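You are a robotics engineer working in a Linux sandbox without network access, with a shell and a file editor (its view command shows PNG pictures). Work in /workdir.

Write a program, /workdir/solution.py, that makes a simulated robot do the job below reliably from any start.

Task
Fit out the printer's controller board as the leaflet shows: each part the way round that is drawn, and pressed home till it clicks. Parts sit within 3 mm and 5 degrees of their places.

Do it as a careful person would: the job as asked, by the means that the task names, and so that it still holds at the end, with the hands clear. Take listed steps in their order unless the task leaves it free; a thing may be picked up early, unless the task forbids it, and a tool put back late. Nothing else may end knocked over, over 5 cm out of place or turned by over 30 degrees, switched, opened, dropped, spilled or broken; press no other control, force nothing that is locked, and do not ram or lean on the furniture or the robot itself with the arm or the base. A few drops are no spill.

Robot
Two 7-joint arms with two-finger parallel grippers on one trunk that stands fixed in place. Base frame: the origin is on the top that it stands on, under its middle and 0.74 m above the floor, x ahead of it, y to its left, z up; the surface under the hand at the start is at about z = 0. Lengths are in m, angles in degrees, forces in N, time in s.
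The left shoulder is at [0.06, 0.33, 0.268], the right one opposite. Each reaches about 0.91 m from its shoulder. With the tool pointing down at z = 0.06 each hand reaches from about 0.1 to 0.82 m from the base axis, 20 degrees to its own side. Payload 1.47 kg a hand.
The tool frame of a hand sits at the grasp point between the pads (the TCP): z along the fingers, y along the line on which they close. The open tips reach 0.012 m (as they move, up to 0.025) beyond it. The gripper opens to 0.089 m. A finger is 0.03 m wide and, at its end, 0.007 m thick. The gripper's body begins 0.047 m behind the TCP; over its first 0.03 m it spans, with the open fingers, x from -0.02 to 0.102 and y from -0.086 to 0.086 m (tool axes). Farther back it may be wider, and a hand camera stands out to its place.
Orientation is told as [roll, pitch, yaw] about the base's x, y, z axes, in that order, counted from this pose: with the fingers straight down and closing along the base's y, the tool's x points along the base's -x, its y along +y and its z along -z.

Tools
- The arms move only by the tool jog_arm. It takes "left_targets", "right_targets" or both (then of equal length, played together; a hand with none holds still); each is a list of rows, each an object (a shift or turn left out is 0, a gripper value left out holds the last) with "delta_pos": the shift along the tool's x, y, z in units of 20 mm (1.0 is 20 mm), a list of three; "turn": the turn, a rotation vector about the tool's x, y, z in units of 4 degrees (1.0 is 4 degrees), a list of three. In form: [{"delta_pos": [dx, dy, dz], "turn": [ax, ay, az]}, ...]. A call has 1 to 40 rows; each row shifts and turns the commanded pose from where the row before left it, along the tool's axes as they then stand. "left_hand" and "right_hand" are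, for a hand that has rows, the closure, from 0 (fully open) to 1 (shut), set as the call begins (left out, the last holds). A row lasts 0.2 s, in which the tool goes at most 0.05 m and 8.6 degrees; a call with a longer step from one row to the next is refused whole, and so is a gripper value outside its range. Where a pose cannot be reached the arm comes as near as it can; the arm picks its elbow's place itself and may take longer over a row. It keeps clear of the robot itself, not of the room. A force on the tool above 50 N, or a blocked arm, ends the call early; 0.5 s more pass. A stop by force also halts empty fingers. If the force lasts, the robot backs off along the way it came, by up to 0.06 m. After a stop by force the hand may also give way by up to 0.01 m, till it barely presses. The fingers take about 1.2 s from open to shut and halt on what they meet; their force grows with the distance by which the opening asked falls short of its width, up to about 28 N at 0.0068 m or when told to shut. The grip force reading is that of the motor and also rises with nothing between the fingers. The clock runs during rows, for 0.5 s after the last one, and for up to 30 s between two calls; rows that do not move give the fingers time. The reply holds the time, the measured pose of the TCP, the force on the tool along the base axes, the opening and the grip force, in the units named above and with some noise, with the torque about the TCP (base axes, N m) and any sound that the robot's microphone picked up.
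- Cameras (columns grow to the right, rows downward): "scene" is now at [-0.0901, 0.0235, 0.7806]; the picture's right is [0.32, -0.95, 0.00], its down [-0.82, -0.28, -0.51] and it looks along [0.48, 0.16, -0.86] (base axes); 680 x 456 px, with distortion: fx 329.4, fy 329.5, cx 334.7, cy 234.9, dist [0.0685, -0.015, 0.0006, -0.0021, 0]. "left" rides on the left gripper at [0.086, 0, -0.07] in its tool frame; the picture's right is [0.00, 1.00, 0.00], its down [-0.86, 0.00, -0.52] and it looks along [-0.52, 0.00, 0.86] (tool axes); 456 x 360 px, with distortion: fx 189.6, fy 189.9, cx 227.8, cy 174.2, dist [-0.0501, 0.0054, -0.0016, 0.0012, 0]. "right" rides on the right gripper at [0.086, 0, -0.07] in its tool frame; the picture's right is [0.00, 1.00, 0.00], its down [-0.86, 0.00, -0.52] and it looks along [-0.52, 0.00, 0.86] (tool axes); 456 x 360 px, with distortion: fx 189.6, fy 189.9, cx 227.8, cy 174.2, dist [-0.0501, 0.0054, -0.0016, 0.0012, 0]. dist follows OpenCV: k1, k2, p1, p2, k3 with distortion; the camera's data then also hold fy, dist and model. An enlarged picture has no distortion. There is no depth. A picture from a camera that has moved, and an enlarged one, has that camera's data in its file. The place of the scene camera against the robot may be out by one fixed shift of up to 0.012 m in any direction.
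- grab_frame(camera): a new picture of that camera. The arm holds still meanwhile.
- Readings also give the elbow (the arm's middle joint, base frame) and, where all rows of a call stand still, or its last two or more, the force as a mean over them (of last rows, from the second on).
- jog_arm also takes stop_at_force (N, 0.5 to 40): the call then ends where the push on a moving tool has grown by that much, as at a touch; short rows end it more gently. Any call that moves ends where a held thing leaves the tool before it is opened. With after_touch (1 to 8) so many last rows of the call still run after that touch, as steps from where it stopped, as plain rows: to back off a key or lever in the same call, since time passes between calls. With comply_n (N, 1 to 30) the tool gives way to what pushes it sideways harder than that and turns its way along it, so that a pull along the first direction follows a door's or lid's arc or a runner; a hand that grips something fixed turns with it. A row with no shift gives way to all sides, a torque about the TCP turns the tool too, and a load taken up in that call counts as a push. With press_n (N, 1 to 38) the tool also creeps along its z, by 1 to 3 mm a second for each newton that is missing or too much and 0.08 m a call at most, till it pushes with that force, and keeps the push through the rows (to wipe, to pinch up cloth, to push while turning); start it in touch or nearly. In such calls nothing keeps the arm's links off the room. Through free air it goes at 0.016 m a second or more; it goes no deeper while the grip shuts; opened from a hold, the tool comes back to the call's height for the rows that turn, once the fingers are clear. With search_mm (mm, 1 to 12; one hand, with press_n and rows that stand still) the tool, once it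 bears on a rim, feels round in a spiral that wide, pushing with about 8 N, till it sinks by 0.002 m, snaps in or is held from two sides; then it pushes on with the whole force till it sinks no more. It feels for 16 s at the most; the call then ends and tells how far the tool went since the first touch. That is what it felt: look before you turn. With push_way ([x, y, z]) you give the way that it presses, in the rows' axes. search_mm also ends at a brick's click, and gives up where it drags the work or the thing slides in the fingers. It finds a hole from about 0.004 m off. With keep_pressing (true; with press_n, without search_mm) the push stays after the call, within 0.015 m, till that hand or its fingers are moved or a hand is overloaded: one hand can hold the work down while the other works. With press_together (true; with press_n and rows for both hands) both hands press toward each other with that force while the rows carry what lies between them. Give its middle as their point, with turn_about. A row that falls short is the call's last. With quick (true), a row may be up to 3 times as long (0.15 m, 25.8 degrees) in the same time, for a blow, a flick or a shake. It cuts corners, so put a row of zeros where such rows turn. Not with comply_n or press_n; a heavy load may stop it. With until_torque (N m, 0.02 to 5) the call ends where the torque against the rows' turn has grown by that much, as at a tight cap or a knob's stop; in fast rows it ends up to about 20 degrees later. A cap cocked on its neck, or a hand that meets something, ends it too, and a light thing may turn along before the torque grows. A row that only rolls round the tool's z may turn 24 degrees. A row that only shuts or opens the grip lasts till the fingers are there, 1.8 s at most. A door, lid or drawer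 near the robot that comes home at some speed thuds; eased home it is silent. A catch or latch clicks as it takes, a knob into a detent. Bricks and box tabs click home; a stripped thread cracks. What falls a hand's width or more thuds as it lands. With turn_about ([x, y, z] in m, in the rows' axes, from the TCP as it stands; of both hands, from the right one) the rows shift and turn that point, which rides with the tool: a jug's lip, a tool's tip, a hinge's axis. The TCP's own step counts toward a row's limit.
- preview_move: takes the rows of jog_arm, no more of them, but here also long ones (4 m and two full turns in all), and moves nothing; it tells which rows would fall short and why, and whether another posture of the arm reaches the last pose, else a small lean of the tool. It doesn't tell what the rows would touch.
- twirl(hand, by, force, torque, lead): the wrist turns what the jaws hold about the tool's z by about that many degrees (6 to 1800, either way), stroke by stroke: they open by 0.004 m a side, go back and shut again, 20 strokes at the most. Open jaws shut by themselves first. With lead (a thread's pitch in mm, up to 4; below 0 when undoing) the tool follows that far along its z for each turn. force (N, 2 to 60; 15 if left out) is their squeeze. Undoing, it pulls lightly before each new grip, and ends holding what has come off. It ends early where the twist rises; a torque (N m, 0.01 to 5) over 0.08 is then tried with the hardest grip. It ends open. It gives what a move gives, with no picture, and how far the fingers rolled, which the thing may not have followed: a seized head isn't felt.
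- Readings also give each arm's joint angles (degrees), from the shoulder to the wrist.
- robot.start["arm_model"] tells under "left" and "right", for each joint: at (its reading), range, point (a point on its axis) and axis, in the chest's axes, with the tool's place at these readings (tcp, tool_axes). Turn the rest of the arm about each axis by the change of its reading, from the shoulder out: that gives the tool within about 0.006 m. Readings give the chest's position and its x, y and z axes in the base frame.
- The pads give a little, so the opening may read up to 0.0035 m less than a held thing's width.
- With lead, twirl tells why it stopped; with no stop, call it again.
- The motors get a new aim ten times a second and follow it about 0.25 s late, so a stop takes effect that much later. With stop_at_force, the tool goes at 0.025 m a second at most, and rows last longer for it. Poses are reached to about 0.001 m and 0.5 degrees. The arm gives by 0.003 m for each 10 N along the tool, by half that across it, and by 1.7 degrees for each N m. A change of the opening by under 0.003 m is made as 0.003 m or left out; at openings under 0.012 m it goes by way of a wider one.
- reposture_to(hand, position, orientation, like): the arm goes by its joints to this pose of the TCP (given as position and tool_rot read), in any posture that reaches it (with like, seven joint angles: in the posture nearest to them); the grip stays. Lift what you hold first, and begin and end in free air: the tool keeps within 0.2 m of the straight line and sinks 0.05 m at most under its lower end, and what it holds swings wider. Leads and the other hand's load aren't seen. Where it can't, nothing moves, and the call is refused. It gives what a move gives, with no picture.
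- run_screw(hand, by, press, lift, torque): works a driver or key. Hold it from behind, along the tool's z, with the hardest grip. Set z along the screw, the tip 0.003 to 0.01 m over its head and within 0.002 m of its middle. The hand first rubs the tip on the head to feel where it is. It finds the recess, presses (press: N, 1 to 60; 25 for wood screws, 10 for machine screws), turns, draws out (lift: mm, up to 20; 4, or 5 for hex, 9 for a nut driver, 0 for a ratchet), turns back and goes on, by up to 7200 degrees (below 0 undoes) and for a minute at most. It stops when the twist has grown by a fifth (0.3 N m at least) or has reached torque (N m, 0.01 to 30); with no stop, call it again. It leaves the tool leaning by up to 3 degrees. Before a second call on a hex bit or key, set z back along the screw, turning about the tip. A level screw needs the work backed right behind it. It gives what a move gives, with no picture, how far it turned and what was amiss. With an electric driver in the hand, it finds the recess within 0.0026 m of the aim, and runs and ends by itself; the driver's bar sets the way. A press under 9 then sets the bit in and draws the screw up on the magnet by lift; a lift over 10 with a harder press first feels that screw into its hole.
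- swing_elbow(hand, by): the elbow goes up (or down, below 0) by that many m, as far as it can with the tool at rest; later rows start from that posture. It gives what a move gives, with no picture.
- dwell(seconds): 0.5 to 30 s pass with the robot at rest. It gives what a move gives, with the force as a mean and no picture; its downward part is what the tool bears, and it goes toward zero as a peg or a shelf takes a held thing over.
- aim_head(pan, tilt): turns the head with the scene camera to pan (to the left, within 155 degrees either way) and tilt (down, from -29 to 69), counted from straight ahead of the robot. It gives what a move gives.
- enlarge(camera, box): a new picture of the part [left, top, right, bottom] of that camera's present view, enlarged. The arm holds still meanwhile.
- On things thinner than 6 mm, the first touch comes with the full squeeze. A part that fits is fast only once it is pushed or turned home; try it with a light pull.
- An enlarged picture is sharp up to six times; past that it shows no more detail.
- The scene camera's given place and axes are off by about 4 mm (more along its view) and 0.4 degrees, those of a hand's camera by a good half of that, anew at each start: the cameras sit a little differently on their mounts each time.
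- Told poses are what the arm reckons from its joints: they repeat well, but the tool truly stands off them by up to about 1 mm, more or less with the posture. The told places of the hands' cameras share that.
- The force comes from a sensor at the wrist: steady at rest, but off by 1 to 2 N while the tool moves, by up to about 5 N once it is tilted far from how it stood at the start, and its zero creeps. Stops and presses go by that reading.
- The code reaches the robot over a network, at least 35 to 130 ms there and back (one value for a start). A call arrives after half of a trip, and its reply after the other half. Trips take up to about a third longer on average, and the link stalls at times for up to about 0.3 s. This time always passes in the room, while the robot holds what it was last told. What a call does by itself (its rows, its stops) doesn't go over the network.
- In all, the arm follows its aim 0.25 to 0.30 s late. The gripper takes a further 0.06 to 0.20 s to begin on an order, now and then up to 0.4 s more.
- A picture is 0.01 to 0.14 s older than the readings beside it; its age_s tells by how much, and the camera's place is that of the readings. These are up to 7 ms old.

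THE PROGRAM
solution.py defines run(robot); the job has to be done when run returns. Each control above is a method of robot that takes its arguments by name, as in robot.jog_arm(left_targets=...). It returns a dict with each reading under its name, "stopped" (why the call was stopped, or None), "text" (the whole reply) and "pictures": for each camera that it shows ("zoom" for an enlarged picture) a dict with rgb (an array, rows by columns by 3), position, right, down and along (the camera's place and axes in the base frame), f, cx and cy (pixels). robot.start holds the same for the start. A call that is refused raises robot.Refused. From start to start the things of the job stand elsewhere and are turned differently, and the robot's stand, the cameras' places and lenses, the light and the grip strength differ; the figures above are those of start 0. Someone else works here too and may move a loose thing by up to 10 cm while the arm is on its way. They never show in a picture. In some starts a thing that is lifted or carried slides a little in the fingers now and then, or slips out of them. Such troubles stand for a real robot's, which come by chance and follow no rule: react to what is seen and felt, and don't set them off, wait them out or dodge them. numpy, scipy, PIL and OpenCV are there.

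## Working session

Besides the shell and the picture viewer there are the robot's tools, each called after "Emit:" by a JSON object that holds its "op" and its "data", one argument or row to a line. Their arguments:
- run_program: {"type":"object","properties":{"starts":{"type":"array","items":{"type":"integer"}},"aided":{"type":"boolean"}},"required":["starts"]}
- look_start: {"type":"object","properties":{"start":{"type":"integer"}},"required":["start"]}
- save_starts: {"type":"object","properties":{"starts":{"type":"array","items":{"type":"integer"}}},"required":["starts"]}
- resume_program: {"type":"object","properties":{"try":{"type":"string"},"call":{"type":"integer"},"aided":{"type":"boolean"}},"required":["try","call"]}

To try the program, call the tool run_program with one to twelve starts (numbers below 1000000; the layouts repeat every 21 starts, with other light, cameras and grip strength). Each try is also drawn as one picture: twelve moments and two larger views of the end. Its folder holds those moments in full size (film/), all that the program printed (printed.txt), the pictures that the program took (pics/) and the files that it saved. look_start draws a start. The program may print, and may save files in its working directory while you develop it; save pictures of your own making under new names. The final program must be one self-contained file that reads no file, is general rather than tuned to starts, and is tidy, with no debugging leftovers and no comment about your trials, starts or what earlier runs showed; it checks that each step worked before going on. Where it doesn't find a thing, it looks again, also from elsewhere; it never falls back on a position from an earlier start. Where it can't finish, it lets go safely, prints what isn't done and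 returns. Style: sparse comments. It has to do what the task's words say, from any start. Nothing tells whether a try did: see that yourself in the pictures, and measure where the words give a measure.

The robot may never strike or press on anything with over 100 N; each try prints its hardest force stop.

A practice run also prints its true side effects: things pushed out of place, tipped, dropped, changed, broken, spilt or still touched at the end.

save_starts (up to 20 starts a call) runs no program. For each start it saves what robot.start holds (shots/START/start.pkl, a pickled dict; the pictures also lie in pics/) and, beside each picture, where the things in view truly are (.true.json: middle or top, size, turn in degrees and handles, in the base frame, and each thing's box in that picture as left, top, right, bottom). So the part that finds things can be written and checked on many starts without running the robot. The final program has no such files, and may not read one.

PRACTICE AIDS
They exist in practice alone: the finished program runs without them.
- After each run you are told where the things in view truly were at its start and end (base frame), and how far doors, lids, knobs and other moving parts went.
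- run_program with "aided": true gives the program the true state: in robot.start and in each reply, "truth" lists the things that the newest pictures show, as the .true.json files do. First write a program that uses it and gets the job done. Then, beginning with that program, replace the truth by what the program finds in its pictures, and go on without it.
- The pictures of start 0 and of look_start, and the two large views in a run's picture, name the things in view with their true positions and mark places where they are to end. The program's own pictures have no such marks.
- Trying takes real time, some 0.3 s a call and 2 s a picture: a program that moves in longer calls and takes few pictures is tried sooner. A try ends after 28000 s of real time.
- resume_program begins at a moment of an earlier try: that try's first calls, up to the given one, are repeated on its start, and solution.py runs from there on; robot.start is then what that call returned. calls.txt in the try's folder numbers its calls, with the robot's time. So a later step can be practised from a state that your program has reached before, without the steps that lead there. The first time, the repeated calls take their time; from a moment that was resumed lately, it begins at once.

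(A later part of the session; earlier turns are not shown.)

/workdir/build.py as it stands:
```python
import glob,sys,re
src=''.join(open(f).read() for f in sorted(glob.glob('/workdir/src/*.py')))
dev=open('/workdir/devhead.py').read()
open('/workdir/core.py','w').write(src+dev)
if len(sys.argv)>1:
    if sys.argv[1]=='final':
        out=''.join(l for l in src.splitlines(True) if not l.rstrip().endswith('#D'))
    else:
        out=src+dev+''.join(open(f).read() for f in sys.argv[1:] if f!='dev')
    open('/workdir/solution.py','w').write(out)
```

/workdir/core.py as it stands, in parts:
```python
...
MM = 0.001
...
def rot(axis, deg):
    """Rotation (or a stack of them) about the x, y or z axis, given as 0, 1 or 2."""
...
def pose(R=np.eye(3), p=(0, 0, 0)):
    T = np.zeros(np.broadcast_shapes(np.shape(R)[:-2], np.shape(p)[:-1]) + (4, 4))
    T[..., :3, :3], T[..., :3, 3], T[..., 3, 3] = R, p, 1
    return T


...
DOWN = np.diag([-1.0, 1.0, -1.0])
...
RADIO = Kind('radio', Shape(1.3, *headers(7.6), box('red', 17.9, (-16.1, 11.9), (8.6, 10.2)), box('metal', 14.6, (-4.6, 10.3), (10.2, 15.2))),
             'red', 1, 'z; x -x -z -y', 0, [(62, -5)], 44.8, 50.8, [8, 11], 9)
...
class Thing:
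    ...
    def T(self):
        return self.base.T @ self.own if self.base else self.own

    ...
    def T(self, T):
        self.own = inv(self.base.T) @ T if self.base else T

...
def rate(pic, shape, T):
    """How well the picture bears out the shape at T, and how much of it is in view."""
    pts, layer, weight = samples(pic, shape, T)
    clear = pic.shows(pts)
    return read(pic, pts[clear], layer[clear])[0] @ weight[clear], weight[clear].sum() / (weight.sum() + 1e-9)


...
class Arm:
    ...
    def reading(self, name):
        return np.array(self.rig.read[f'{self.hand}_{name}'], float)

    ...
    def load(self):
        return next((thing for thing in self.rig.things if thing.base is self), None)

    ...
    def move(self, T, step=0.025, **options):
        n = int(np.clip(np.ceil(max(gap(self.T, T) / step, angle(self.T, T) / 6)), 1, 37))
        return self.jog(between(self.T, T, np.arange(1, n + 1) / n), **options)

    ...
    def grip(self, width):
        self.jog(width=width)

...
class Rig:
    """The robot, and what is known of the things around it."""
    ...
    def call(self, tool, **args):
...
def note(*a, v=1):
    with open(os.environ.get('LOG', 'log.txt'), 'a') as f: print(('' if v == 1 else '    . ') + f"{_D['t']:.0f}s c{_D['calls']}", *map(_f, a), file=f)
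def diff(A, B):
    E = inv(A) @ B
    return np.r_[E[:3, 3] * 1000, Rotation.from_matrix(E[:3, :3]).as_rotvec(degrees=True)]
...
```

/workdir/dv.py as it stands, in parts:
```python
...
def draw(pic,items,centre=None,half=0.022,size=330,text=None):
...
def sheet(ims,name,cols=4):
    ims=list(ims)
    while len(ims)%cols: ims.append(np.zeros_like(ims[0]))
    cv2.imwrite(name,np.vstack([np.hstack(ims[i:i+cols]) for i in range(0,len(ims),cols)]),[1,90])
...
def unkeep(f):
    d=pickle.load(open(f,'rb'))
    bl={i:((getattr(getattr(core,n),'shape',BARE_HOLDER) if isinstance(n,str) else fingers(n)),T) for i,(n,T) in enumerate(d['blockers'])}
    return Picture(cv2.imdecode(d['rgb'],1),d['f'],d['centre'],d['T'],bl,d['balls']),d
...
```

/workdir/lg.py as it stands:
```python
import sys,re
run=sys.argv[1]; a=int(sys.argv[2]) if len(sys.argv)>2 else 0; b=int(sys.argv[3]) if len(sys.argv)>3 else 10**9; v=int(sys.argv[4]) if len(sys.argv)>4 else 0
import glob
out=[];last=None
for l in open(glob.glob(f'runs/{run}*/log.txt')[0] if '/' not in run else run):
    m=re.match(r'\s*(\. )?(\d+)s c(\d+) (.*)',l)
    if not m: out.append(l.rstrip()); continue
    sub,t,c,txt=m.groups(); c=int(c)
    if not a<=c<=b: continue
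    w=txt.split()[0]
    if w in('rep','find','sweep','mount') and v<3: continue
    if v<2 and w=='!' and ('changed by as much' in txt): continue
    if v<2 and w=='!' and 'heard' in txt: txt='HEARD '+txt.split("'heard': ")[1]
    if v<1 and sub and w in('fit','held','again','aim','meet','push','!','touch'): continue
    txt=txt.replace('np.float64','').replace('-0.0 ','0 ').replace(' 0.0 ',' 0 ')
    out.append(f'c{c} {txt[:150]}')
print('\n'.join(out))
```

```bash
cd /workdir && grep -h " pos " runs/020*/log.txt | cut -d' ' -f4- | sort | cut -c1-120
```

```text
A left 148.12 [0.7 0.0 0.6] [-0.1 -0.3 -0.2] [0.4 -0.2 0.4] [0.0 0.0 -0.2]
A left 150.76 [-0.5 -0.1 0.5] [-0.9 0.1 0.7] [0.2 0.5 -0.5] [-0.1 0.0 -0.1]
A left 155.08 [-0.3 0.3 0.1] [0.1 1.2 0.0] [0.1 -0.5 0.3] [-0.4 -0.2 -0.3]
A left 191.01 [0.0 -0.0 -0.3] [0.9 1.0 0.7] [0.0 -0.5 -0.2] [0.0 0.0 -0.1]
A left 195.58 [0.0 0.1 -0.4] [0.3 0.0 -0.9] [0.1 0.7 0.5] [0.2 0.1 -0.2]
A left 213.20 [-0.4 0.4 0.3] [-0.2 0.0 -0.0] [0.3 -0.1 0.4] [-0.2 0.1 0.1]
A left 214.76 [-0.1 0.3 0.2] [0.0 -0.1 -0.1] [0.1 -0.2 0.4] [0.1 -0.0 -0.0]
A left 234.25 [1.0 -0.2 -0.1] [0.7 -0.4 0.5] [-0.0 0.4 0.1] [0.0 0.0 -0.3]
A left 240.79 [-0.4 -0.1 -0.2] [-0.1 -0.5 0.4] [0.5 0.4 0.3] [-0.0 -0.2 -0.0]
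A left 241.59 [-0.8 -0.1 0.2] [0.8 -0.2 0.1] [-1.1 0.7 0.6] [0.0 0.0 -0.1]
A left 242.87 [-0.5 0.1 0.6] [-0.1 -0.5 -0.1] [0.2 0.3 0.4] [0.1 0.1 -0.2]
A left 350.63 [-0.3 -0.1 0.3] [0.2 -0.2 0.5] [0.3 1.1 -0.4] [0.0 -0.1 0.1]
A left 406.73 [-0.3 -0.4 1.0] [-0.6 0.5 0.3] [0.4 -0.1 -0.1] [-0.6 0.1 0.5]
A left 419.83 [0.2 -0.6 0.5] [-0.7 -0.5 0.2] [-0.4 0.3 -0.4] [0.1 -0.0 -0.2]
A left 420.71 [-0.5 0.0 0.6] [0.6 -0.5 -0.3] [-0.4 0.5 0.4] [0.2 0.3 -0.0]
A left 426.79 [-0.3 0.6 -0.6] [0.0 -0.7 -0.7] [0.6 0.5 -0.1] [0.5 -0.2 -0.2]
A left 477.08 [1.0 0.3 0.1] [0.1 0.3 0.0] [-0.8 0.1 -0.2] [0.0 0.0 -0.1]
A left 477.68 [0.0 0.1 0.1] [0.1 -0.6 -0.6] [0.3 -0.1 0.2] [-0.1 -0.0 0.1]
A left 657.58 [0.0 0.9 0.6] [-0.6 -0.0 0.5] [0.7 -0.6 -0.2] [0.0 0.0 0.3]
A right 152.14 [-0.5 -0.3 -0.1] [-0.2 -0.3 -0.1] [-0.2 -0.3 0.3] [0.4 -0.0 -0.0]
A right 155.23 [-0.5 -0.5 0.1] [0.8 0.4 -0.1] [-1.0 0.1 0.1] [0.1 0.2 -0.3]
A right 198.64 [-0.3 -0.5 0.1] [0.8 -1.0 0.0] [-0.0 0.4 0.4] [-0.1 -0.0 0.2]
A right 237.21 [0.2 -0.1 -0.4] [-0.0 -0.2 -0.2] [-0.5 0.5 0.0] [0.1 0.1 -0.0]
A right 333.37 [-0.6 -0.8 -1.0] [-0.8 -0.6 0.3] [0.5 0.4 -0.5] [0.1 -0.0 -0.0]
A right 344.24 [0.0 -0.1 -0.1] [-0.3 0.7 0.2] [-0.5 -0.4 -0.7] [0.3 -0.1 -0.0]
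A right 458.51 [0.1 0.2 0.5] [0.4 0.5 -0.0] [-0.6 -0.1 -0.0] [0.1 0.1 0.0]
A right 464.21 [-0.2 0.4 -0.8] [0.7 -0.2 -0.4] [-0.3 0.4 0.5] [0.0 0.0 -0.2]
A right 509.96 [-0.4 0.4 -0.5] [0.2 -0.3 0.4] [-0.3 0.5 -0.3] [0.0 0.0 -0.3]
A right 516.52 [0.4 0.4 -0.3] [-0.6 -0.3 -0.5] [0.2 -0.2 -0.3] [0.0 0.1 -0.0]
A right 585.61 [-0.2 -0.5 -0.3] [0.4 -0.5 0.1] [-0.2 0.4 -0.1] [0.3 0.1 0.3]
A right 606.80 [0.5 -0.4 0.4] [0.8 -0.2 -0.2] [-0.3 0.4 0.5] [0.0 0.0 0.1]
A right 622.13 [0.6 -0.5 -0.3] [0.3 -0.3 0.1] [-0.1 -0.1 -0.5] [0.2 -0.4 -0.1]
A right 624.36 [-0.1 1.1 -0.6] [0.1 -0.2 -0.1] [0.0 -0.2 -0.2] [0.0 0.0 0.0]
A right 632.37 [-0.1 0.7 -0.1] [0.2 -0.6 -0.8] [0.3 0.7 0.5] [0.0 0.1 -0.4]
B left 151.71 [-0.5 0.1 0.3] [0.2 -0.2 -0.5] [-0.2 -0.2 0.2] [-0.2 -0.3 -0.1]
B left 159.91 [-0.1 0.1 0.2] [-0.2 1.0 -0.4] [0.3 -0.6 -0.2] [-0.1 -0.1 0.1]
B left 179.62 [0.4 -0.9 -0.0] [0.5 0.1 -0.1] [-0.2 -0.0 0.4] [0.2 0.1 -0.0]
B left 189.05 [0.1 0.1 0.3] [-0.5 0.1 0.6] [0.4 -0.6 0.3] [-0.2 0.0 -0.0]
B left 197.28 [0.0 0.9 0.5] [-0.7 -0.1 0.5] [0.5 0.2 -0.4] [0.3 -0.0 -0.1]
B left 198.60 [-0.3 0.4 -0.3] [0.3 -0.0 0.2] [0.1 -0.3 -0.4] [0.1 -0.1 0.2]
B left 207.88 [-0.8 0.1 -0.2] [0.7 -0.1 0.1] [-0.4 -0.1 -0.7] [0.1 0.1 0.2]
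B left 217.78 [-0.1 -0.6 -0.3] [0.4 0.1 0.2] [-0.3 -0.1 -0.1] [-0.2 -0.1 0.2]
B left 218.93 [-0.6 -0.1 0.0] [0.4 -0.2 -0.1] [0.5 -0.2 0.4] [0.0 0.0 -0.2]
B left 228.40 [0.4 0.3 -0.5] [0.6 -0.2 0.4] [-0.6 0.3 -0.1] [0.2 0.2 -0.2]
B left 231.65 [-1.0 0.3 -0.1] [-0.8 -0.3 -0.2] [1.2 0.1 0.1] [-0.1 -0.1 -0.3]
B left 252.65 [-0.3 -0.1 0.1] [-0.0 0.0 -0.2] [-0.1 -0.3 0.2] [-0.1 0.3 0.0]
B left 255.21 [-0.4 -0.4 0.0] [-0.4 -0.3 0.2] [0.7 -0.5 0.0] [-0.2 -0.2 0.1]
B left 301.13 [0.0 -1.1 0.2] [-0.6 0.6 -0.4] [0.4 -0.4 0.1] [0.2 0.6 0.0]
B left 377.64 [1.0 -0.6 0.5] [0.9 0.1 0.1] [-0.5 -0.3 0.5] [-0.1 0.0 -0.1]
B left 391.66 [-0.3 -0.6 -0.7] [0.3 0.4 -0.3] [-0.1 -0.8 0.3] [0.4 -0.2 -0.3]
B left 506.49 [-0.2 -0.3 -0.5] [0.1 -0.1 0.7] [0.5 0.5 -0.6] [-0.0 0.3 0.1]
B left 643.60 [0.6 0.2 0.1] [0.3 -0.3 -0.1] [0.5 0.2 0.4] [0.2 -0.0 -0.1]
B left 649.26 [-0.6 -0.3 0.7] [0.6 -0.2 0.2] [-0.8 -0.2 -0.3] [0.0 0.0 -0.1]
B right 146.93 [0.4 0.1 0.6] [0.2 -0.2 -0.5] [-0.3 -0.3 1.0] [-0.1 -0.0 0.0]
B right 148.34 [-0.6 -0.9 0.6] [-0.1 0.4 -0.4] [0.2 -0.3 0.3] [0.0 -0.1 0.1]
B right 152.80 [-0.1 -0.6 -0.5] [0.3 0.4 0.6] [0.2 0.4 -0.2] [0.1 -0.2 0.0]
B right 157.71 [-0.3 -0.8 -0.1] [-0.7 -0.5 -0.7] [0.3 0.3 0.0] [-0.2 -0.1 -0.0]
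B right 159.20 [-0.5 0.4 0.3] [-0.0 0.4 0.1] [-0.1 -0.5 -0.4] [0.2 0.1 -0.0]
B right 175.37 [0.6 -0.3 -0.2] [-0.3 -0.2 -0.1] [0.3 0.0 -0.1] [0.1 -0.0 -0.2]
B right 204.74 [-0.5 -0.0 -0.1] [-0.3 0.3 -0.0] [0.3 -0.2 -0.4] [-0.0 -0.2 -0.0]
B right 205.35 [-0.0 -0.2 0.1] [-0.0 0.2 0.2] [0.0 0.3 -0.8] [-0.2 -0.1 -0.1]
B right 227.18 [0.2 -0.4 0.5] [-0.3 -0.0 -0.4] [-0.2 -0.3 0.3] [0.0 0.0 0.1]
B right 232.78 [-0.1 0.4 -0.3] [-0.4 -0.3 0.3] [0.5 -0.1 -0.1] [0.0 -0.1 0.1]
B right 247.09 [0.6 0.1 0.0] [0.2 -0.2 0.1] [-0.4 0.2 -0.7] [0.4 -0.1 0.2]
B right 258.36 [0.7 -0.5 -0.2] [0.9 0.6 0.6] [-0.5 0.4 0.1] [0.0 0.2 -0.1]
B right 284.67 [-0.3 0.3 -0.3] [0.1 0.5 0.6] [0.4 -0.3 -0.3] [0.1 0.1 0.1]
B right 408.79 [-0.6 -0.1 0.8] [-0.6 -0.2 -0.1] [0.8 -0.2 0.1] [0.1 -0.1 -0.2]
B right 584.77 [0.1 -0.1 -0.0] [-0.4 -0.2 0.1] [0.2 0.1 -0.7] [0.1 -0.0 -0.0]
B right 621.19 [-0.2 0.2 -0.6] [-0.0 -0.4 0.6] [0.3 0.3 -0.4] [-0.2 0.2 -0.0]
B right 627.35 [0.5 -1.0 -0.3] [0.1 -0.8 0.5] [0.4 0.6 -0.5] [-0.1 -0.0 0.1]
B right 692.68 [-0.6 0.7 -0.7] [-0.2 -0.8 0.5] [0.4 0.4 -0.4] [-0.1 0.1 0.3]
```

```bash
cd /workdir && cat > x8.py <<'E'


def run(robot):
    rig = Rig(robot); rng = np.random.default_rng(int(robot.start['left_position'][0] * 1e4)); out = []
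    for arm in rig.arms:
        for block in range(2):
            arm.move(pose(rot(2, 40 * block) @ arm.T[:3, :3], arm.T[:3, 3] + (0.03, 0, -0.03)))
            C = arm.T; rec = []
            def step(d, still=1, n=1):
                nonlocal C
                rows = [{'delta_pos': (np.array(d) / n / 20).tolist()}] * n + [{}] * still
                r = rig.call('jog_arm', **{f'{arm.hand}_targets': rows})
                C = C @ pose(p=np.array(d) * MM)
                rec.append((np.array(d, float), still, diff(C, arm.T), arm.q))
            for i in range(3): step((0, 0, 0))
            for i in range(10): step(rng.normal(0, 1.5, 3).round(1))
            for i in range(2): step((0, 0, 0), 4)
            for i in range(6): step((0, 0, 0.5))
            for i in range(6): step(rng.normal(0, 0.25, 3).round(2))
            for i in range(4): step((0, 0, 6 * (-1) ** i), 1, 6)
            out.append(rec)
    pickle.dump(out, open('o.pkl', 'wb'))
E
python build.py x8.py
```

```text
(no output)
```

Emit:
{"op": "run_program", "data": {
  "starts": [1],
  "aided": true
}}

```text
start 1: the program ran to its end; ended at 151 s after 128 calls; force stops 0; side effects: none; picture: runs/021_start1/film.png
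truly, at the start (base frame, m): controller board middle [0.525, 0.075, 0.044], turned -84.0 degrees; pillar middle [0.29, 0.07, 0.018], turned -55.0 degrees; pillar middle [0.319, -0.168, 0.018], turned -101.0 degrees; yellow relay middle [0.215, 0.13, 0.008], turned -57.0 degrees; motor driver middle [0.539, -0.073, 0.008], turned -165.0 degrees; motor driver middle [0.819, 0.092, 0.008], turned 101.0 degrees; wide terminal middle [0.755, 0.035, 0.007], turned 94.0 degrees; motor driver middle [0.645, 0.098, 0.008], turned -139.0 degrees; motor driver middle [0.642, -0.117, 0.008], turned -71.0 degrees; blue fuse middle [0.451, 0.285, 0.002], turned -13.0 degrees; blue fuse middle [0.391, 0.002, 0.002], turned -87.0 degrees; radio module middle [0.403, 0.105, 0.008], turned -8.0 degrees; motor driver middle [0.722, -0.075, 0.008], turned -166.0 degrees; narrow terminal middle [0.329, 0.048, 0.007], turned -79.0 degrees; narrow terminal middle [0.2, -0.001, 0.007], turned 149.0 degrees; memory card middle [0.304, -0.029, 0.02], turned 180.0 degrees
truly, at the end (base frame, m): controller board middle [0.525, 0.075, 0.044], turned -84.0 degrees; pillar middle [0.29, 0.07, 0.018], turned -55.0 degrees; pillar middle [0.319, -0.168, 0.018], turned -101.0 degrees; yellow relay middle [0.215, 0.13, 0.008], turned -57.0 degrees; motor driver middle [0.539, -0.073, 0.008], turned -165.0 degrees; motor driver middle [0.819, 0.092, 0.008], turned 101.0 degrees; wide terminal middle [0.755, 0.035, 0.007], turned 94.0 degrees; motor driver middle [0.645, 0.098, 0.008], turned -139.0 degrees; motor driver middle [0.642, -0.117, 0.008], turned -71.0 degrees; blue fuse middle [0.451, 0.285, 0.002], turned -13.0 degrees; blue fuse middle [0.391, 0.002, 0.002], turned -87.0 degrees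; radio module middle [0.403, 0.105, 0.008], turned -8.0 degrees; narrow terminal middle [0.329, 0.048, 0.007], turned -79.0 degrees; narrow terminal middle [0.2, -0.001, 0.007], turned 149.0 degrees; memory card middle [0.304, -0.029, 0.02], turned 180.0 degrees; fan bridge middle [0.885, -0.126, 0.009], turned 101.0 degrees
```

```bash
cd /workdir && python - <<'E'
import pickle,numpy as np
np.set_printoptions(precision=1,suppress=True,linewidth=170)
o=pickle.load(open('runs/021_start1/o.pkl','rb'))
for rec in o[:2]:
    m=np.mean([r[2] for r in rec],0); print('mean',m)
    for d,s,e,q in rec: print(d,s,(e-m)[:3],q-rec[0][3])
for rec in o: print(np.std([r[2] for r in rec],0).round(2).tolist(), np.mean([r[2] for r in rec],0))
E
```

```text
mean [-0.3  0.2  0.  -0.  -0.1  0. ]
[0. 0. 0.] 1 [ 0.4 -0.2 -0.2] [0. 0. 0. 0. 0. 0. 0.]
[0. 0. 0.] 1 [ 0.4 -0.2 -0.2] [0. 0. 0. 0. 0. 0. 0.]
[0. 0. 0.] 1 [ 0.4 -0.2 -0.2] [0. 0. 0. 0. 0. 0. 0.]
[-0.3  1.9 -1.8] 1 [-0.3  0.1 -0.4] [-0.1 -0.1 -0.1 -0.3  0.   0.3 -0.3]
[-2.9 -0.4  2.4] 1 [-0.3  0.5  0.1] [-0.1  0.3 -0.5 -0.2 -0.1 -0.2 -0.6]
[ 1.8 -0.7 -1.3] 1 [-0.  -0.   0.1] [ 0.   0.1 -0.2 -0.2  0.   0.  -0.3]
[ 2.   0.2 -2. ] 1 [0.3 0.6 0.3] [-0.2 -0.3  0.2 -0.2  0.   0.4 -0.2]
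[-0.4 -0.1 -2.3] 1 [-0.4 -0.2  0.2] [-0.1  0.1  0.1 -0.8  0.2  0.7 -0.3]
[-0.8 -1.7 -0.1] 1 [0.2 0.6 0.3] [ 0.   0.2  0.1 -0.9  0.2  0.6 -0.2]
[1.3 2.  1.3] 1 [0.1 0.3 0.2] [-0.2 -0.2  0.2 -0.4  0.1  0.6 -0.2]
[ 1.1  0.2 -0.3] 1 [ 0.1 -0.   0.4] [-0.3 -0.4  0.4 -0.3  0.1  0.7 -0.1]
[ 1.  -0.9 -2. ] 1 [ 0.3 -0.3  0.3] [-0.2 -0.3  0.6 -0.6  0.2  1.   0.1]
[-2.9  1.8 -1.1] 1 [ 0.1 -0.2  0.3] [-0.2  0.   0.2 -1.1  0.2  1.1 -0.4]
[0. 0. 0.] 4 [ 0.1 -0.3  0.3] [-0.2  0.   0.2 -1.1  0.2  1.1 -0.4]
[0. 0. 0.] 4 [ 0.1 -0.3  0.3] [-0.2  0.   0.2 -1.1  0.2  1.1 -0.4]
[0.  0.  0.5] 1 [ 0.1 -0.3 -0.2] [-0.2  0.   0.2 -1.1  0.2  1.1 -0.4]
[0.  0.  0.5] 1 [ 0.1 -0.1  0.2] [-0.2  0.   0.2 -0.9  0.2  0.9 -0.4]
[0.  0.  0.5] 1 [ 0.1 -0.2 -0.3] [-0.2  0.   0.2 -0.9  0.2  0.9 -0.4]
[0.  0.  0.5] 1 [ 0.2 -0.2  0.1] [-0.3 -0.1  0.2 -0.7  0.1  0.8 -0.4]
[0.  0.  0.5] 1 [ 0.2 -0.3 -0.4] [-0.3 -0.1  0.2 -0.8  0.1  0.8 -0.4]
[0.  0.  0.5] 1 [-0.  -0.3  0.2] [-0.3 -0.1  0.1 -0.6  0.1  0.6 -0.4]
[ 0.2 -0.4 -0. ] 1 [-0.2  0.1  0.2] [-0.3 -0.1  0.1 -0.6  0.1  0.6 -0.4]
[0.  0.2 0.5] 1 [-0.3 -0.2 -0.3] [-0.3 -0.1  0.1 -0.6  0.1  0.6 -0.4]
[ 0.1 -0.5  0.1] 1 [-0.3  0.3 -0.4] [-0.3 -0.1  0.1 -0.6  0.1  0.6 -0.4]
[ 0.4 -0.1  0.9] 1 [ 0.2  0.5 -0.5] [-0.3 -0.3  0.3 -0.3  0.1  0.5 -0.3]
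[-0.1 -0.2  0.3] 1 [ 0.4 -0.6  0.4] [-0.3 -0.1  0.2 -0.2  0.1  0.3 -0.2]
[-0.4  0.2  0.1] 1 [-0.3  0.6  0.3] [-0.3 -0.1  0.1 -0.2  0.   0.3 -0.4]
[0. 0. 6.] 1 [-0.1  0.3 -0.2] [-0.5 -0.2 -0.1  0.7 -0.1 -0.6 -0.3]
[ 0.  0. -6.] 1 [-0.3  0.1  0.1] [-0.4  0.   0.2 -0.3  0.1  0.3 -0.4]
[0. 0. 6.] 1 [-0.2  0.2  0.1] [-0.5 -0.1  0.   0.7  0.  -0.6 -0.3]
[ 0.  0. -6.] 1 [-0.3  0.2 -0.1] [-0.5  0.   0.2 -0.3  0.2  0.3 -0.4]
mean [ 0.3 -0.2  0.3  0.  -0.   0.1]
[0. 0. 0.] 1 [-0.2  0.2 -0.4] [0. 0. 0. 0. 0. 0. 0.]
[0. 0. 0.] 1 [-0.2  0.2 -0.3] [0. 0. 0. 0. 0. 0. 0.]
[0. 0. 0.] 1 [-0.2  0.2 -0.3] [0. 0. 0. 0. 0. 0. 0.]
[-1.3  1.7 -1.4] 1 [ 0.   0.4 -0. ] [-0.1 -0.3 -0.1  0.  -0.1  0.2 -0.1]
[ 0.8 -0.9  2. ] 1 [-0.3  0.3  0.2] [ 1.4 -0.6 -1.2  0.2 -0.7  0.   0.6]
[2.2 0.7 0. ] 1 [-0.1  0.   0.2] [ 1.4 -0.8 -0.9  0.4 -0.7  0.1  0.8]
[-0.3  1.5  3.6] 1 [ 0.5 -0.1 -0.2] [ 1.2 -1.1 -0.9  1.2 -0.8 -0.4  0.9]
[-1.7  1.4  0.7] 1 [ 0.4 -0.1  0.6] [ 1.1 -1.1 -1.1  1.4 -1.  -0.5  0.7]
[-1.8 -1.3  2.6] 1 [ 0.1 -0.  -0.2] [ 1.1 -0.7 -1.4  1.4 -0.9 -0.9  0.4]
[-3.4 -1.1  0.1] 1 [-0.2 -0.1 -0.3] [ 1.1 -0.2 -1.9  0.9 -0.9 -1.1 -0.1]
[ 1.5 -1.2 -1. ] 1 [ 0.4  0.  -0.3] [ 1.2 -0.2 -1.6  0.8 -0.8 -0.9  0.1]
[-2.4  0.4 -1.1] 1 [ 0.1  0.5 -0.1] [ 1.1 -0.1 -1.9  0.5 -0.8 -0.8 -0.3]
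[-1.5  1.2  1.5] 1 [ 0.3 -0.3 -0.4] [ 1.  -0.1 -2.1  0.7 -0.9 -1.  -0.5]
[0. 0. 0.] 4 [ 0.4 -0.3 -0.5] [ 1.  -0.1 -2.1  0.7 -0.9 -1.  -0.5]
[0. 0. 0.] 4 [ 0.4 -0.3 -0.5] [ 1.  -0.1 -2.1  0.7 -0.9 -1.  -0.5]
[0.  0.  0.5] 1 [-0.  -0.4  0.3] [ 1.   0.  -2.1  0.8 -0.9 -1.2 -0.5]
[0.  0.  0.5] 1 [ 0.  -0.5 -0.2] [ 1.   0.  -2.1  0.8 -0.9 -1.2 -0.5]
[0.  0.  0.5] 1 [ 0.2 -0.4  0.3] [ 0.9  0.  -2.1  1.  -0.9 -1.4 -0.5]
[0.  0.  0.5] 1 [ 0.2 -0.4 -0.3] [ 0.9  0.  -2.1  1.  -0.9 -1.4 -0.5]
[0.  0.  0.5] 1 [ 0.  -0.4  0.5] [ 0.9  0.  -2.2  1.2 -0.9 -1.5 -0.5]
[0.  0.  0.5] 1 [ 0.1 -0.4 -0.1] [ 0.9  0.  -2.2  1.2 -0.9 -1.5 -0.5]
[ 0.1  0.  -0.1] 1 [ 0.1 -0.4  0. ] [ 0.9  0.  -2.2  1.2 -0.9 -1.5 -0.5]
[ 0.1  0.  -0.4] 1 [-0.1 -0.5  0.5] [ 0.9  0.  -2.2  1.2 -0.9 -1.5 -0.5]
[-0.2  0.2 -0.7] 1 [-0.2  0.4  0. ] [ 0.9 -0.2 -2.1  1.1 -1.  -1.3 -0.5]
[ 0.2 -0.  -0.5] 1 [-0.4  0.4  0.6] [ 0.9 -0.2 -2.1  1.1 -1.  -1.3 -0.5]
[0.1 0.1 0.1] 1 [-0.5  0.3  0.5] [ 0.9 -0.2 -2.1  1.1 -1.  -1.3 -0.5]
[0.  0.  0.1] 1 [-0.5  0.3  0.4] [ 0.9 -0.2 -2.1  1.1 -1.  -1.3 -0.5]
[0. 0. 6.] 1 [-0.1  0.5 -0.5] [ 0.8 -0.1 -2.2  1.9 -1.1 -2.2 -0.5]
[ 0.  0. -6.] 1 [-0.1  0.2  0.5] [ 0.8 -0.2 -2.   1.1 -0.9 -1.4 -0.5]
[0. 0. 6.] 1 [-0.2  0.2 -0. ] [ 0.7 -0.1 -2.2  2.  -1.  -2.3 -0.5]
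[ 0.  0. -6.] 1 [ 0.1  0.4 -0.1] [ 0.7 -0.2 -1.9  1.1 -0.9 -1.3 -0.5]
[0.24, 0.33, 0.27, 0.0, 0.0, 0.0] [-0.3  0.2  0.  -0.  -0.1  0. ]
[0.26, 0.33, 0.35, 0.0, 0.0, 0.02] [ 0.3 -0.2  0.3  0.  -0.   0.1]
[0.27, 0.33, 0.27, 0.0, 0.0, 0.0] [-0.  -0.6  0.2  0.   0.  -0.1]
[0.28, 0.28, 0.31, 0.0, 0.0, 0.03] [ 0.3 -0.1 -0.1 -0.  -0.   0. ]
```

```bash
cd /workdir && python - <<'E'
import pickle,numpy as np
from core import rot,DOWN
np.set_printoptions(precision=2,suppress=True,linewidth=170)
o=pickle.load(open('runs/021_start1/o.pkl','rb'))
for b in (0,1,3):
    rec=o[b]; R=rot(2,40*(b%2))@DOWN
    C=np.cumsum([r[0] for r in rec],0); M=C+np.array([r[2][:3] for r in rec])
    C=C@R.T; M=M@R.T; M-=M[0]
    print(b)
    for c,m in list(zip(C,M))[2:]: print(c,m)
E
```

```text
0
[0. 0. 0.] [0. 0. 0.]
[0.3 1.9 1.8] [1.  2.2 2. ]
[ 3.2  1.5 -0.6] [ 3.9   2.21 -0.9 ]
[1.4 0.8 0.7] [1.8 1.  0.4]
[-0.6  1.   2.7] [-0.5  1.8  2.2]
[-0.2  0.9  5. ] [0.6  0.89 4.6 ]
[ 0.6 -0.8  5.1] [ 0.8  -0.01  4.6 ]
[-0.7  1.2  3.8] [-0.4   1.69  3.4 ]
[-1.8  1.4  4.1] [-1.5   1.59  3.5 ]
[-2.8  0.5  6.1] [-2.7   0.39  5.6 ]
[0.1 2.3 7.2] [0.4  2.29 6.7 ]
[0.1 2.3 7.2] [0.4  2.19 6.7 ]
[0.1 2.3 7.2] [0.4  2.19 6.7 ]
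[0.1 2.3 6.7] [0.4  2.19 6.7 ]
[0.1 2.3 6.2] [0.4  2.39 5.8 ]
[0.1 2.3 5.7] [0.4  2.29 5.8 ]
[0.1 2.3 5.2] [0.3  2.29 4.9 ]
[0.1 2.3 4.7] [0.3  2.19 4.9 ]
[0.1 2.3 4.2] [0.5  2.19 3.8 ]
[-0.1   1.92  4.21] [0.5  2.19 3.8 ]
[-0.12  2.15  3.72] [0.5  2.19 3.8 ]
[-0.2   1.69  3.63] [0.5  2.19 3.8 ]
[-0.63  1.59  2.76] [-0.5   2.29  3.  ]
[-0.52  1.37  2.41] [-0.6  1.   1.8]
[-0.16  1.55  2.35] [0.5 2.4 1.8]
[-0.16  1.55 -3.65] [ 0.3   2.11 -3.7 ]
[-0.16  1.55  2.35] [0.5 1.9 2. ]
[-0.16  1.55 -3.65] [ 0.4   2.01 -4.  ]
[-0.16  1.55  2.35] [0.5 2.  2.2]
1
[0. 0. 0.] [-0.  -0.  -0.1]
[-0.1   2.14  1.4 ] [-0.4   2.1   0.99]
[-0.13  0.93 -0.6 ] [-0.1  1.  -1.2]
[-2.27  0.06 -0.6 ] [-2.2  -0.21 -1.2 ]
[-3.   1.4 -4.2] [-3.3   0.68 -4.4 ]
[-2.6   3.56 -4.9 ] [-2.81  2.88 -5.91]
[-0.38  3.72 -7.5 ] [-0.51  3.28 -7.71]
[ 2.93  5.07 -7.6 ] [ 3.09  4.79 -7.71]
[ 2.55  3.18 -6.6 ] [ 2.19  2.59 -6.71]
[ 4.13  5.03 -5.5 ] [ 3.69  4.99 -5.81]
[ 4.51  6.92 -7.  ] [ 4.49  6.19 -7.02]
[ 4.51  6.92 -7.  ] [ 4.39  6.09 -6.92]
[ 4.51  6.92 -7.  ] [ 4.39  6.09 -6.92]
[ 4.51  6.92 -7.5 ] [ 4.79  6.29 -8.22]
[ 4.51  6.92 -8.  ] [ 4.79  6.19 -8.22]
[ 4.51  6.92 -8.5 ] [ 4.59  6.19 -9.22]
[ 4.51  6.92 -9.  ] [ 4.59  6.09 -9.12]
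[ 4.51  6.92 -9.5 ] [  4.69   6.28 -10.42]
[  4.51   6.92 -10.  ] [  4.69   6.18 -10.32]
[ 4.47  6.88 -9.87] [  4.69   6.18 -10.32]
[ 4.34  6.82 -9.43] [  4.69   6.18 -10.32]
[ 4.43  7.11 -8.77] [ 4.29  7.18 -9.22]
[ 4.25  6.92 -8.27] [ 4.29  7.18 -9.32]
[ 4.1   6.99 -8.39] [ 4.29  7.18 -9.32]
[ 4.05  7.   -8.53] [ 4.19  7.18 -9.32]
[  4.05   7.   -14.53] [  3.78   7.07 -14.42]
[ 4.05  7.   -8.53] [ 3.99  6.88 -9.42]
[  4.05   7.   -14.53] [  4.08   6.97 -14.92]
[ 4.05  7.   -8.53] [ 3.69  6.88 -8.82]
3
[0. 0. 0.] [0.1 0.  0. ]
[3.4  0.77 1.  ] [3.09 0.41 1.02]
[1.41 0.66 1.3 ] [1.6  0.11 0.81]
[ 2.65 -1.3  -0.2 ] [ 3.   -0.69 -0.48]
[ 4.23 -2.71  2.2 ] [ 4.   -2.79  1.52]
[ 4.63 -3.03  2.3 ] [ 4.1  -2.78  2.62]
[ 6.51 -1.07  3.6 ] [ 5.99 -1.58  3.53]
[ 5.   -1.29  4.8 ] [ 4.78 -1.58  4.32]
[ 2.88 -3.59  5.1 ] [ 2.48 -3.49  5.61]
[ 4.61 -4.88  3.  ] [ 4.1  -4.58  3.02]
[ 3.25 -4.19  0.6 ] [ 3.11 -4.69  1.12]
[ 3.25 -4.19  0.6 ] [ 3.11 -4.69  1.12]
[ 3.25 -4.19  0.6 ] [ 3.11 -4.69  1.12]
[ 3.25 -4.19  0.1 ] [ 3.02 -4.59  0.02]
[ 3.25 -4.19 -0.4 ] [ 3.02 -4.59  0.12]
[ 3.25 -4.19 -0.9 ] [ 3.12 -4.69 -1.18]
[ 3.25 -4.19 -1.4 ] [ 3.12 -4.69 -1.18]
[ 3.25 -4.19 -1.9 ] [ 3.13 -4.69 -2.28]
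[ 3.25 -4.19 -2.4 ] [ 3.13 -4.69 -2.18]
[ 2.9  -4.28 -2.23] [ 3.13 -4.69 -2.18]
[ 2.82 -3.84 -2.19] [ 3.12 -3.69 -2.18]
[ 2.87 -3.58 -2.28] [ 3.02 -3.69 -2.28]
[ 2.69 -3.55 -2.33] [ 3.02 -3.69 -2.18]
[ 3.12 -3.89 -2.34] [ 3.02 -3.69 -2.18]
[ 3.13 -4.34 -2.22] [ 3.23 -4.59 -2.48]
[ 3.13 -4.34 -8.22] [ 2.96 -4.49 -8.08]
[ 3.13 -4.34 -2.22] [ 3.03 -4.79 -2.48]
[ 3.13 -4.34 -8.22] [ 3.06 -4.09 -8.48]
[ 3.13 -4.34 -2.22] [ 2.53 -4.19 -2.19]
```

```bash
cd /workdir && cat > x8.py <<'E'


def run(robot):
    rig = Rig(robot); arm = rig.arms[1]
    def raw(rows, **k):
        r = rig.call('jog_arm', right_targets=rows, **k); note(r['stopped'], arm.T[:3, 3] * 1000, arm.reading('tool_rot') * 10, arm.force)
    np.set_printoptions(precision=2)
    for i in range(5):
        T = pose(rot(2, 13.3 * i) @ DOWN, np.array([0.35 + 0.01033 * i, -0.25 - 0.00727 * i, 0.12 + 0.0034 * i]))
        turn = Rotation.from_matrix(T[:3, :3] @ DOWN).as_euler('xyz', degrees=True)
        r = rig.call('reposture_to', hand='right', position=T[:3, 3].tolist(), orientation=turn.tolist())
        note('asked', T[:3, 3] * 1000, turn * 10, 'got', arm.T[:3, 3] * 1000, arm.reading('tool_rot') * 10)
        if i == 0: note(r['text'][:300])
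        raw([{}] * 2)
    for i in range(14): raw([{'delta_pos': [0, 0, 0], 'turn': [0.05, 0, 0]}, {}])
    raw([{'delta_pos': [0, 0, 0], 'turn': [-0.7, 0, 0]}, {}])
    for i in range(12): raw([{'delta_pos': [0.01, 0, 0]}, {}])
    arm.grip(0)
    arm.move(pose(arm.T[:3, :3], arm.T[:3, 3] * (1, 1, 0) + 0.032 * Z))
    for k in range(2):
        raw([{'delta_pos': [0, 0, 0.04]}] * 16, stop_at_force=3)
        raw([{}] * 2)
        for i in range(4): raw([{'delta_pos': [0, 0, 0.025]}, {}, {}])
        raw([{'delta_pos': [0, 0, -0.3]}, {}])
E
python build.py x8.py
```

```text
(no output)
```

Emit:
{"op": "run_program", "data": {
  "starts": [5],
  "aided": true
}}

```text
start 5: the program ran to its end; ended at 69 s after 53 calls; force stops 0; side effects: none; picture: runs/022_start5/film.png
truly, at the start (base frame, m): controller board middle [0.283, 0.252, 0.044], turned -117.0 degrees; pillar middle [0.291, -0.067, 0.018], turned -98.0 degrees; pillar middle [0.071, 0.064, 0.018], turned -170.0 degrees; yellow relay middle [0.395, 0.054, 0.008], turned -40.0 degrees; motor driver middle [0.657, 0.472, 0.008], turned 166.0 degrees; motor driver middle [0.478, 0.294, 0.008], turned 0.0 degrees; wide terminal middle [0.324, 0.52, 0.007], turned 34.0 degrees; motor driver middle [0.452, 0.39, 0.008], turned -8.0 degrees; motor driver middle [0.683, 0.425, 0.008], turned -104.0 degrees; blue fuse middle [0.456, 0.218, 0.002], turned -43.0 degrees; blue fuse middle [0.534, 0.244, 0.002], turned 170.0 degrees; radio module middle [0.443, 0.17, 0.008], turned 48.0 degrees; motor driver middle [0.374, 0.125, 0.008], turned -132.0 degrees; narrow terminal middle [0.07, 0.168, 0.007], turned -85.0 degrees; narrow terminal middle [0.146, 0.102, 0.007], turned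 -113.0 degrees; memory card middle [0.188, -0.046, 0.02], turned -127.0 degrees
truly, at the end (base frame, m): controller board middle [0.283, 0.252, 0.044], turned -117.0 degrees; pillar middle [0.291, -0.067, 0.018], turned -98.0 degrees; pillar middle [0.071, 0.064, 0.018], turned -170.0 degrees; yellow relay middle [0.395, 0.054, 0.008], turned -40.0 degrees; motor driver middle [0.657, 0.472, 0.008], turned 166.0 degrees; motor driver middle [0.478, 0.294, 0.008], turned 0.0 degrees; wide terminal middle [0.324, 0.52, 0.007], turned 34.0 degrees; motor driver middle [0.452, 0.39, 0.008], turned -8.0 degrees; motor driver middle [0.683, 0.425, 0.008], turned -104.0 degrees; blue fuse middle [0.456, 0.218, 0.002], turned -43.0 degrees; blue fuse middle [0.534, 0.244, 0.002], turned 170.0 degrees; radio module middle [0.443, 0.17, 0.008], turned 48.0 degrees; motor driver middle [0.374, 0.125, 0.008], turned -132.0 degrees; narrow terminal middle [0.07, 0.168, 0.007], turned -85.0 degrees; narrow terminal middle [0.146, 0.102, 0.007], turned -113.0 degrees; memory card middle [0.188, -0.046, 0.02], turned -127.0 degrees
```

```bash
cd /workdir && cut -d' ' -f2- runs/022_start5/log.txt | grep -v "! jog" | cut -c1-330
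```

```text
c1 asked [350.0 -250.0 120.0] [0.0 0.0 0.0] got [349.5 -249.5 119.5] [0.0 -1.0 2.0]
c1 t: 2.1
[0.3977, 0.5022, 0.3412]
[0.0, 0.0, 0.0]
[0.0, 0.0, -0.1]
[0.0, 0.0, 0.0]
0.0888
0.1
angles: [-67.1, -23.5, 32.0, 117.4, 12.3, 83.0, 141.2]
[0.0563, 0.2491, 0.554]
right_position
c2 None [349.7 -249.9 120.4] [0.0 0.0 0.0] [0.0 0.1 0.3]
c3 asked [360.3 -257.3 123.4] [0.0 0.0 133.0] got [360.6 -257.6 123.6] [0.0 -1.0 132.0]
c4 None [360.4 -257.6 123.4] [0.0 -1.0 131.0] [-0.1 0.3 0.2]
c5 asked [370.7 -264.5 126.8] [0.0 0.0 266.0] got [370.9 -264.3 127.1] [1.0 0.0 267.0]
c6 None [370.7 -264.2 126.9] [1.0 0.0 266.0] [0.0 0.1 0.2]
c7 asked [381.0 -271.8 130.2] [0.0 0.0 399.0] got [381.2 -272.1 130.4] [-1.0 0.0 400.0]
c8 None [380.8 -272.1 130.4] [-2.0 0.0 400.0] [-0.1 0.2 0.2]
c9 asked [391.3 -279.1 133.6] [0.0 0.0 532.0] got [391.8 -279.1 133.3] [2.0 0.0 532.0]
c10 None [391.7 -279.1 133.4] [2.0 0.0 533.0] [-0.1 0.2 0.3]
c11 None [391.5 -279.1 133.3] [-3.0 2.0 533.0] [-0.1 0.3 0.2]
c12 None [391.6 -279.0 133.3] [-3.0 2.0 533.0] [-0.1 0.3 0.1]
c13 None [391.6 -279.1 133.3] [-3.0 2.0 533.0] [0.0 0.1 0.2]
c14 None [391.5 -279.1 133.3] [-9.0 -1.0 533.0] [0.0 0.1 0.2]
c15 None [391.5 -279.0 133.3] [-9.0 -1.0 533.0] [0.0 0.2 0.2]
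c16 None [391.5 -278.9 133.3] [-14.0 0.0 533.0] [0.0 0.2 0.3]
c17 None [391.4 -279.0 133.3] [-14.0 0.0 533.0] [0.0 0.2 0.2]
c18 None [391.4 -279.0 133.3] [-14.0 0.0 533.0] [0.0 0.1 0.1]
c19 None [391.4 -278.9 133.3] [-19.0 2.0 533.0] [-0.1 0.2 0.3]
c20 None [391.4 -278.9 133.3] [-18.0 2.0 533.0] [0.1 0.2 0.3]
c21 None [391.4 -278.9 133.3] [-18.0 2.0 533.0] [0.1 0.2 0.2]
c22 None [391.2 -279.1 133.2] [-25.0 -1.0 533.0] [0.0 0.2 0.0]
c23 None [391.3 -279.1 133.3] [-25.0 -1.0 533.0] [0.1 0.2 0.2]
c24 None [391.1 -279.0 133.1] [-29.0 1.0 533.0] [0.1 0.2 0.3]
c25 None [391.6 -279.0 134.1] [-1.0 1.0 533.0] [-0.1 0.1 0.1]
c26 None [391.6 -279.0 134.1] [-1.0 1.0 533.0] [0.0 0.1 0.1]
c27 None [391.6 -279.0 134.1] [-1.0 1.0 533.0] [-0.1 0.1 0.2]
c28 None [390.6 -279.5 133.0] [-1.0 1.0 533.0] [-0.2 0.1 0.3]
c29 None [390.6 -279.5 133.0] [-1.0 1.0 533.0] [-0.2 0.3 0.3]
c30 None [390.6 -279.5 133.0] [-1.0 1.0 533.0] [-0.1 0.2 0.2]
c31 None [390.6 -279.5 133.0] [-1.0 1.0 533.0] [-0.1 0.3 0.3]
c32 None [390.6 -279.5 133.0] [-1.0 1.0 533.0] [-0.2 0.1 0.2]
c33 None [390.6 -279.5 133.0] [-1.0 1.0 533.0] [-0.1 0.2 0.2]
c34 None [390.4 -281.2 133.2] [-1.0 1.0 533.0] [-0.2 0.1 0.2]
c35 None [390.4 -281.1 133.2] [-1.0 1.0 533.0] [-0.1 0.2 0.2]
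c36 None [390.4 -281.1 133.2] [-1.0 1.0 533.0] [-0.1 0.2 0.3]
c37 None [390.4 -281.1 133.2] [-1.0 1.0 533.0] [0.0 0.1 0.2]
c40 stopped in row 11 (right hand): the force on the tool changed by as much as was asked; the commanded pose now lies on the row's line, as far along as the tool got [390.2 -280.9 24.5] [-1.0 1.0 533.0] [-0.1 -0.1 0.7]
c41 None [390.2 -280.9 24.5] [-1.0 1.0 533.0] [0.0 0.0 0.7]
c42 None [390.2 -280.9 24.5] [-1.0 1.0 533.0] [0.1 0.0 0.7]
c43 None [390.3 -280.9 24.4] [1.0 1.0 534.0] [-4.2 0.1 9.0]
c44 None [390.3 -280.9 24.4] [1.0 1.0 534.0] [-4.1 0.1 8.7]
c45 None [390.4 -281.0 24.4] [2.0 1.0 534.0] [-8.3 -0.7 17.5]
c46 None [390.1 -280.9 28.6] [-1.0 1.0 533.0] [0.0 0.4 0.1]
c47 stopped in row 7 (right hand): the force on the tool changed by as much as was asked; the commanded pose now lies on the row's line, as far along as the tool got [390.3 -280.8 24.5] [-1.0 1.0 533.0] [0.0 0.0 0.7]
c48 None [390.3 -280.8 24.5] [-1.0 1.0 533.0] [0.3 0.1 0.7]
c49 None [390.3 -280.7 24.5] [-1.0 1.0 533.0] [0.2 0.1 0.7]
c50 None [390.4 -280.8 24.4] [1.0 1.0 534.0] [-4.3 -0.3 9.1]
c51 None [390.4 -280.8 24.4] [1.0 1.0 534.0] [-4.2 -0.2 9.1]
c52 None [390.4 -280.8 24.4] [2.0 1.0 534.0] [-8.4 -1.4 17.8]
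c53 None [389.5 -281.1 28.4] [-1.0 1.0 533.0] [0.1 0.3 0.1]
```

```bash
cd /workdir && python - <<'E'
from dv import *
ims=[]
for f in ['k0026_pick_radio','k0034_gone_radio','k0047_pick_radio']:
    p,d=unkeep(f'runs/019_start3/{f}.pkl'); ims.append(draw(p,[(RADIO.shape,d['T0'])],half=0.03,size=400,text=f)); print(f,rate(p,RADIO.shape,d['T0']))
sheet(ims,'tmp/a.jpg',3)
E
python lg.py 019_start3 75 200 3 | grep -vE " (fit|find|held|again|sweep|push|aim) " | cut -c1-150 | grep -B8 -m1 -A3 "slipped\|left the tool"
```

```text
k0026_pick_radio (np.float64(0.0), np.float64(0.0))
k0034_gone_radio (np.float64(0.0), np.float64(0.0))
k0047_pick_radio (np.float64(0.0), np.float64(0.0))
c91 way radio [174.9 20.2 7.1] right open 26.50 14.50 tilt 0.05
c92 rep r [67.7 -11.7 4.7 144.8 1.4 46.9 26.4] off 3.14
c100 shut right radio 14.80 for 14.50 F [28.2] [0.0 0.4 1.7] [0.4 0.3 -0.8 0 -0.1 -0.3]
c103 rep r [41.6 34.9 34.2 86.4 -21.4 66.0 -146.2] off 0.24
c105 lay radio [357.1 -232.9 0.0]
c106 rep r [41.7 18.1 30.5 107.5 54.8 27.4 -112.1] off 1.64
c106 TROUBLE reposture_to was refused: it found no way there; nothing moved
c107 lay radio [148.0 80.0 0.0]
c108 TROUBLE the radio slipped out of the fingers
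c109 ! jog_arm None {'heard': 'thud'}
c109 search radio [212.2 274.6 0.0] 36
c110 rep r [63.6 8.4 5.8 117.7 4.1 29.1 36.0] off 0.78
```

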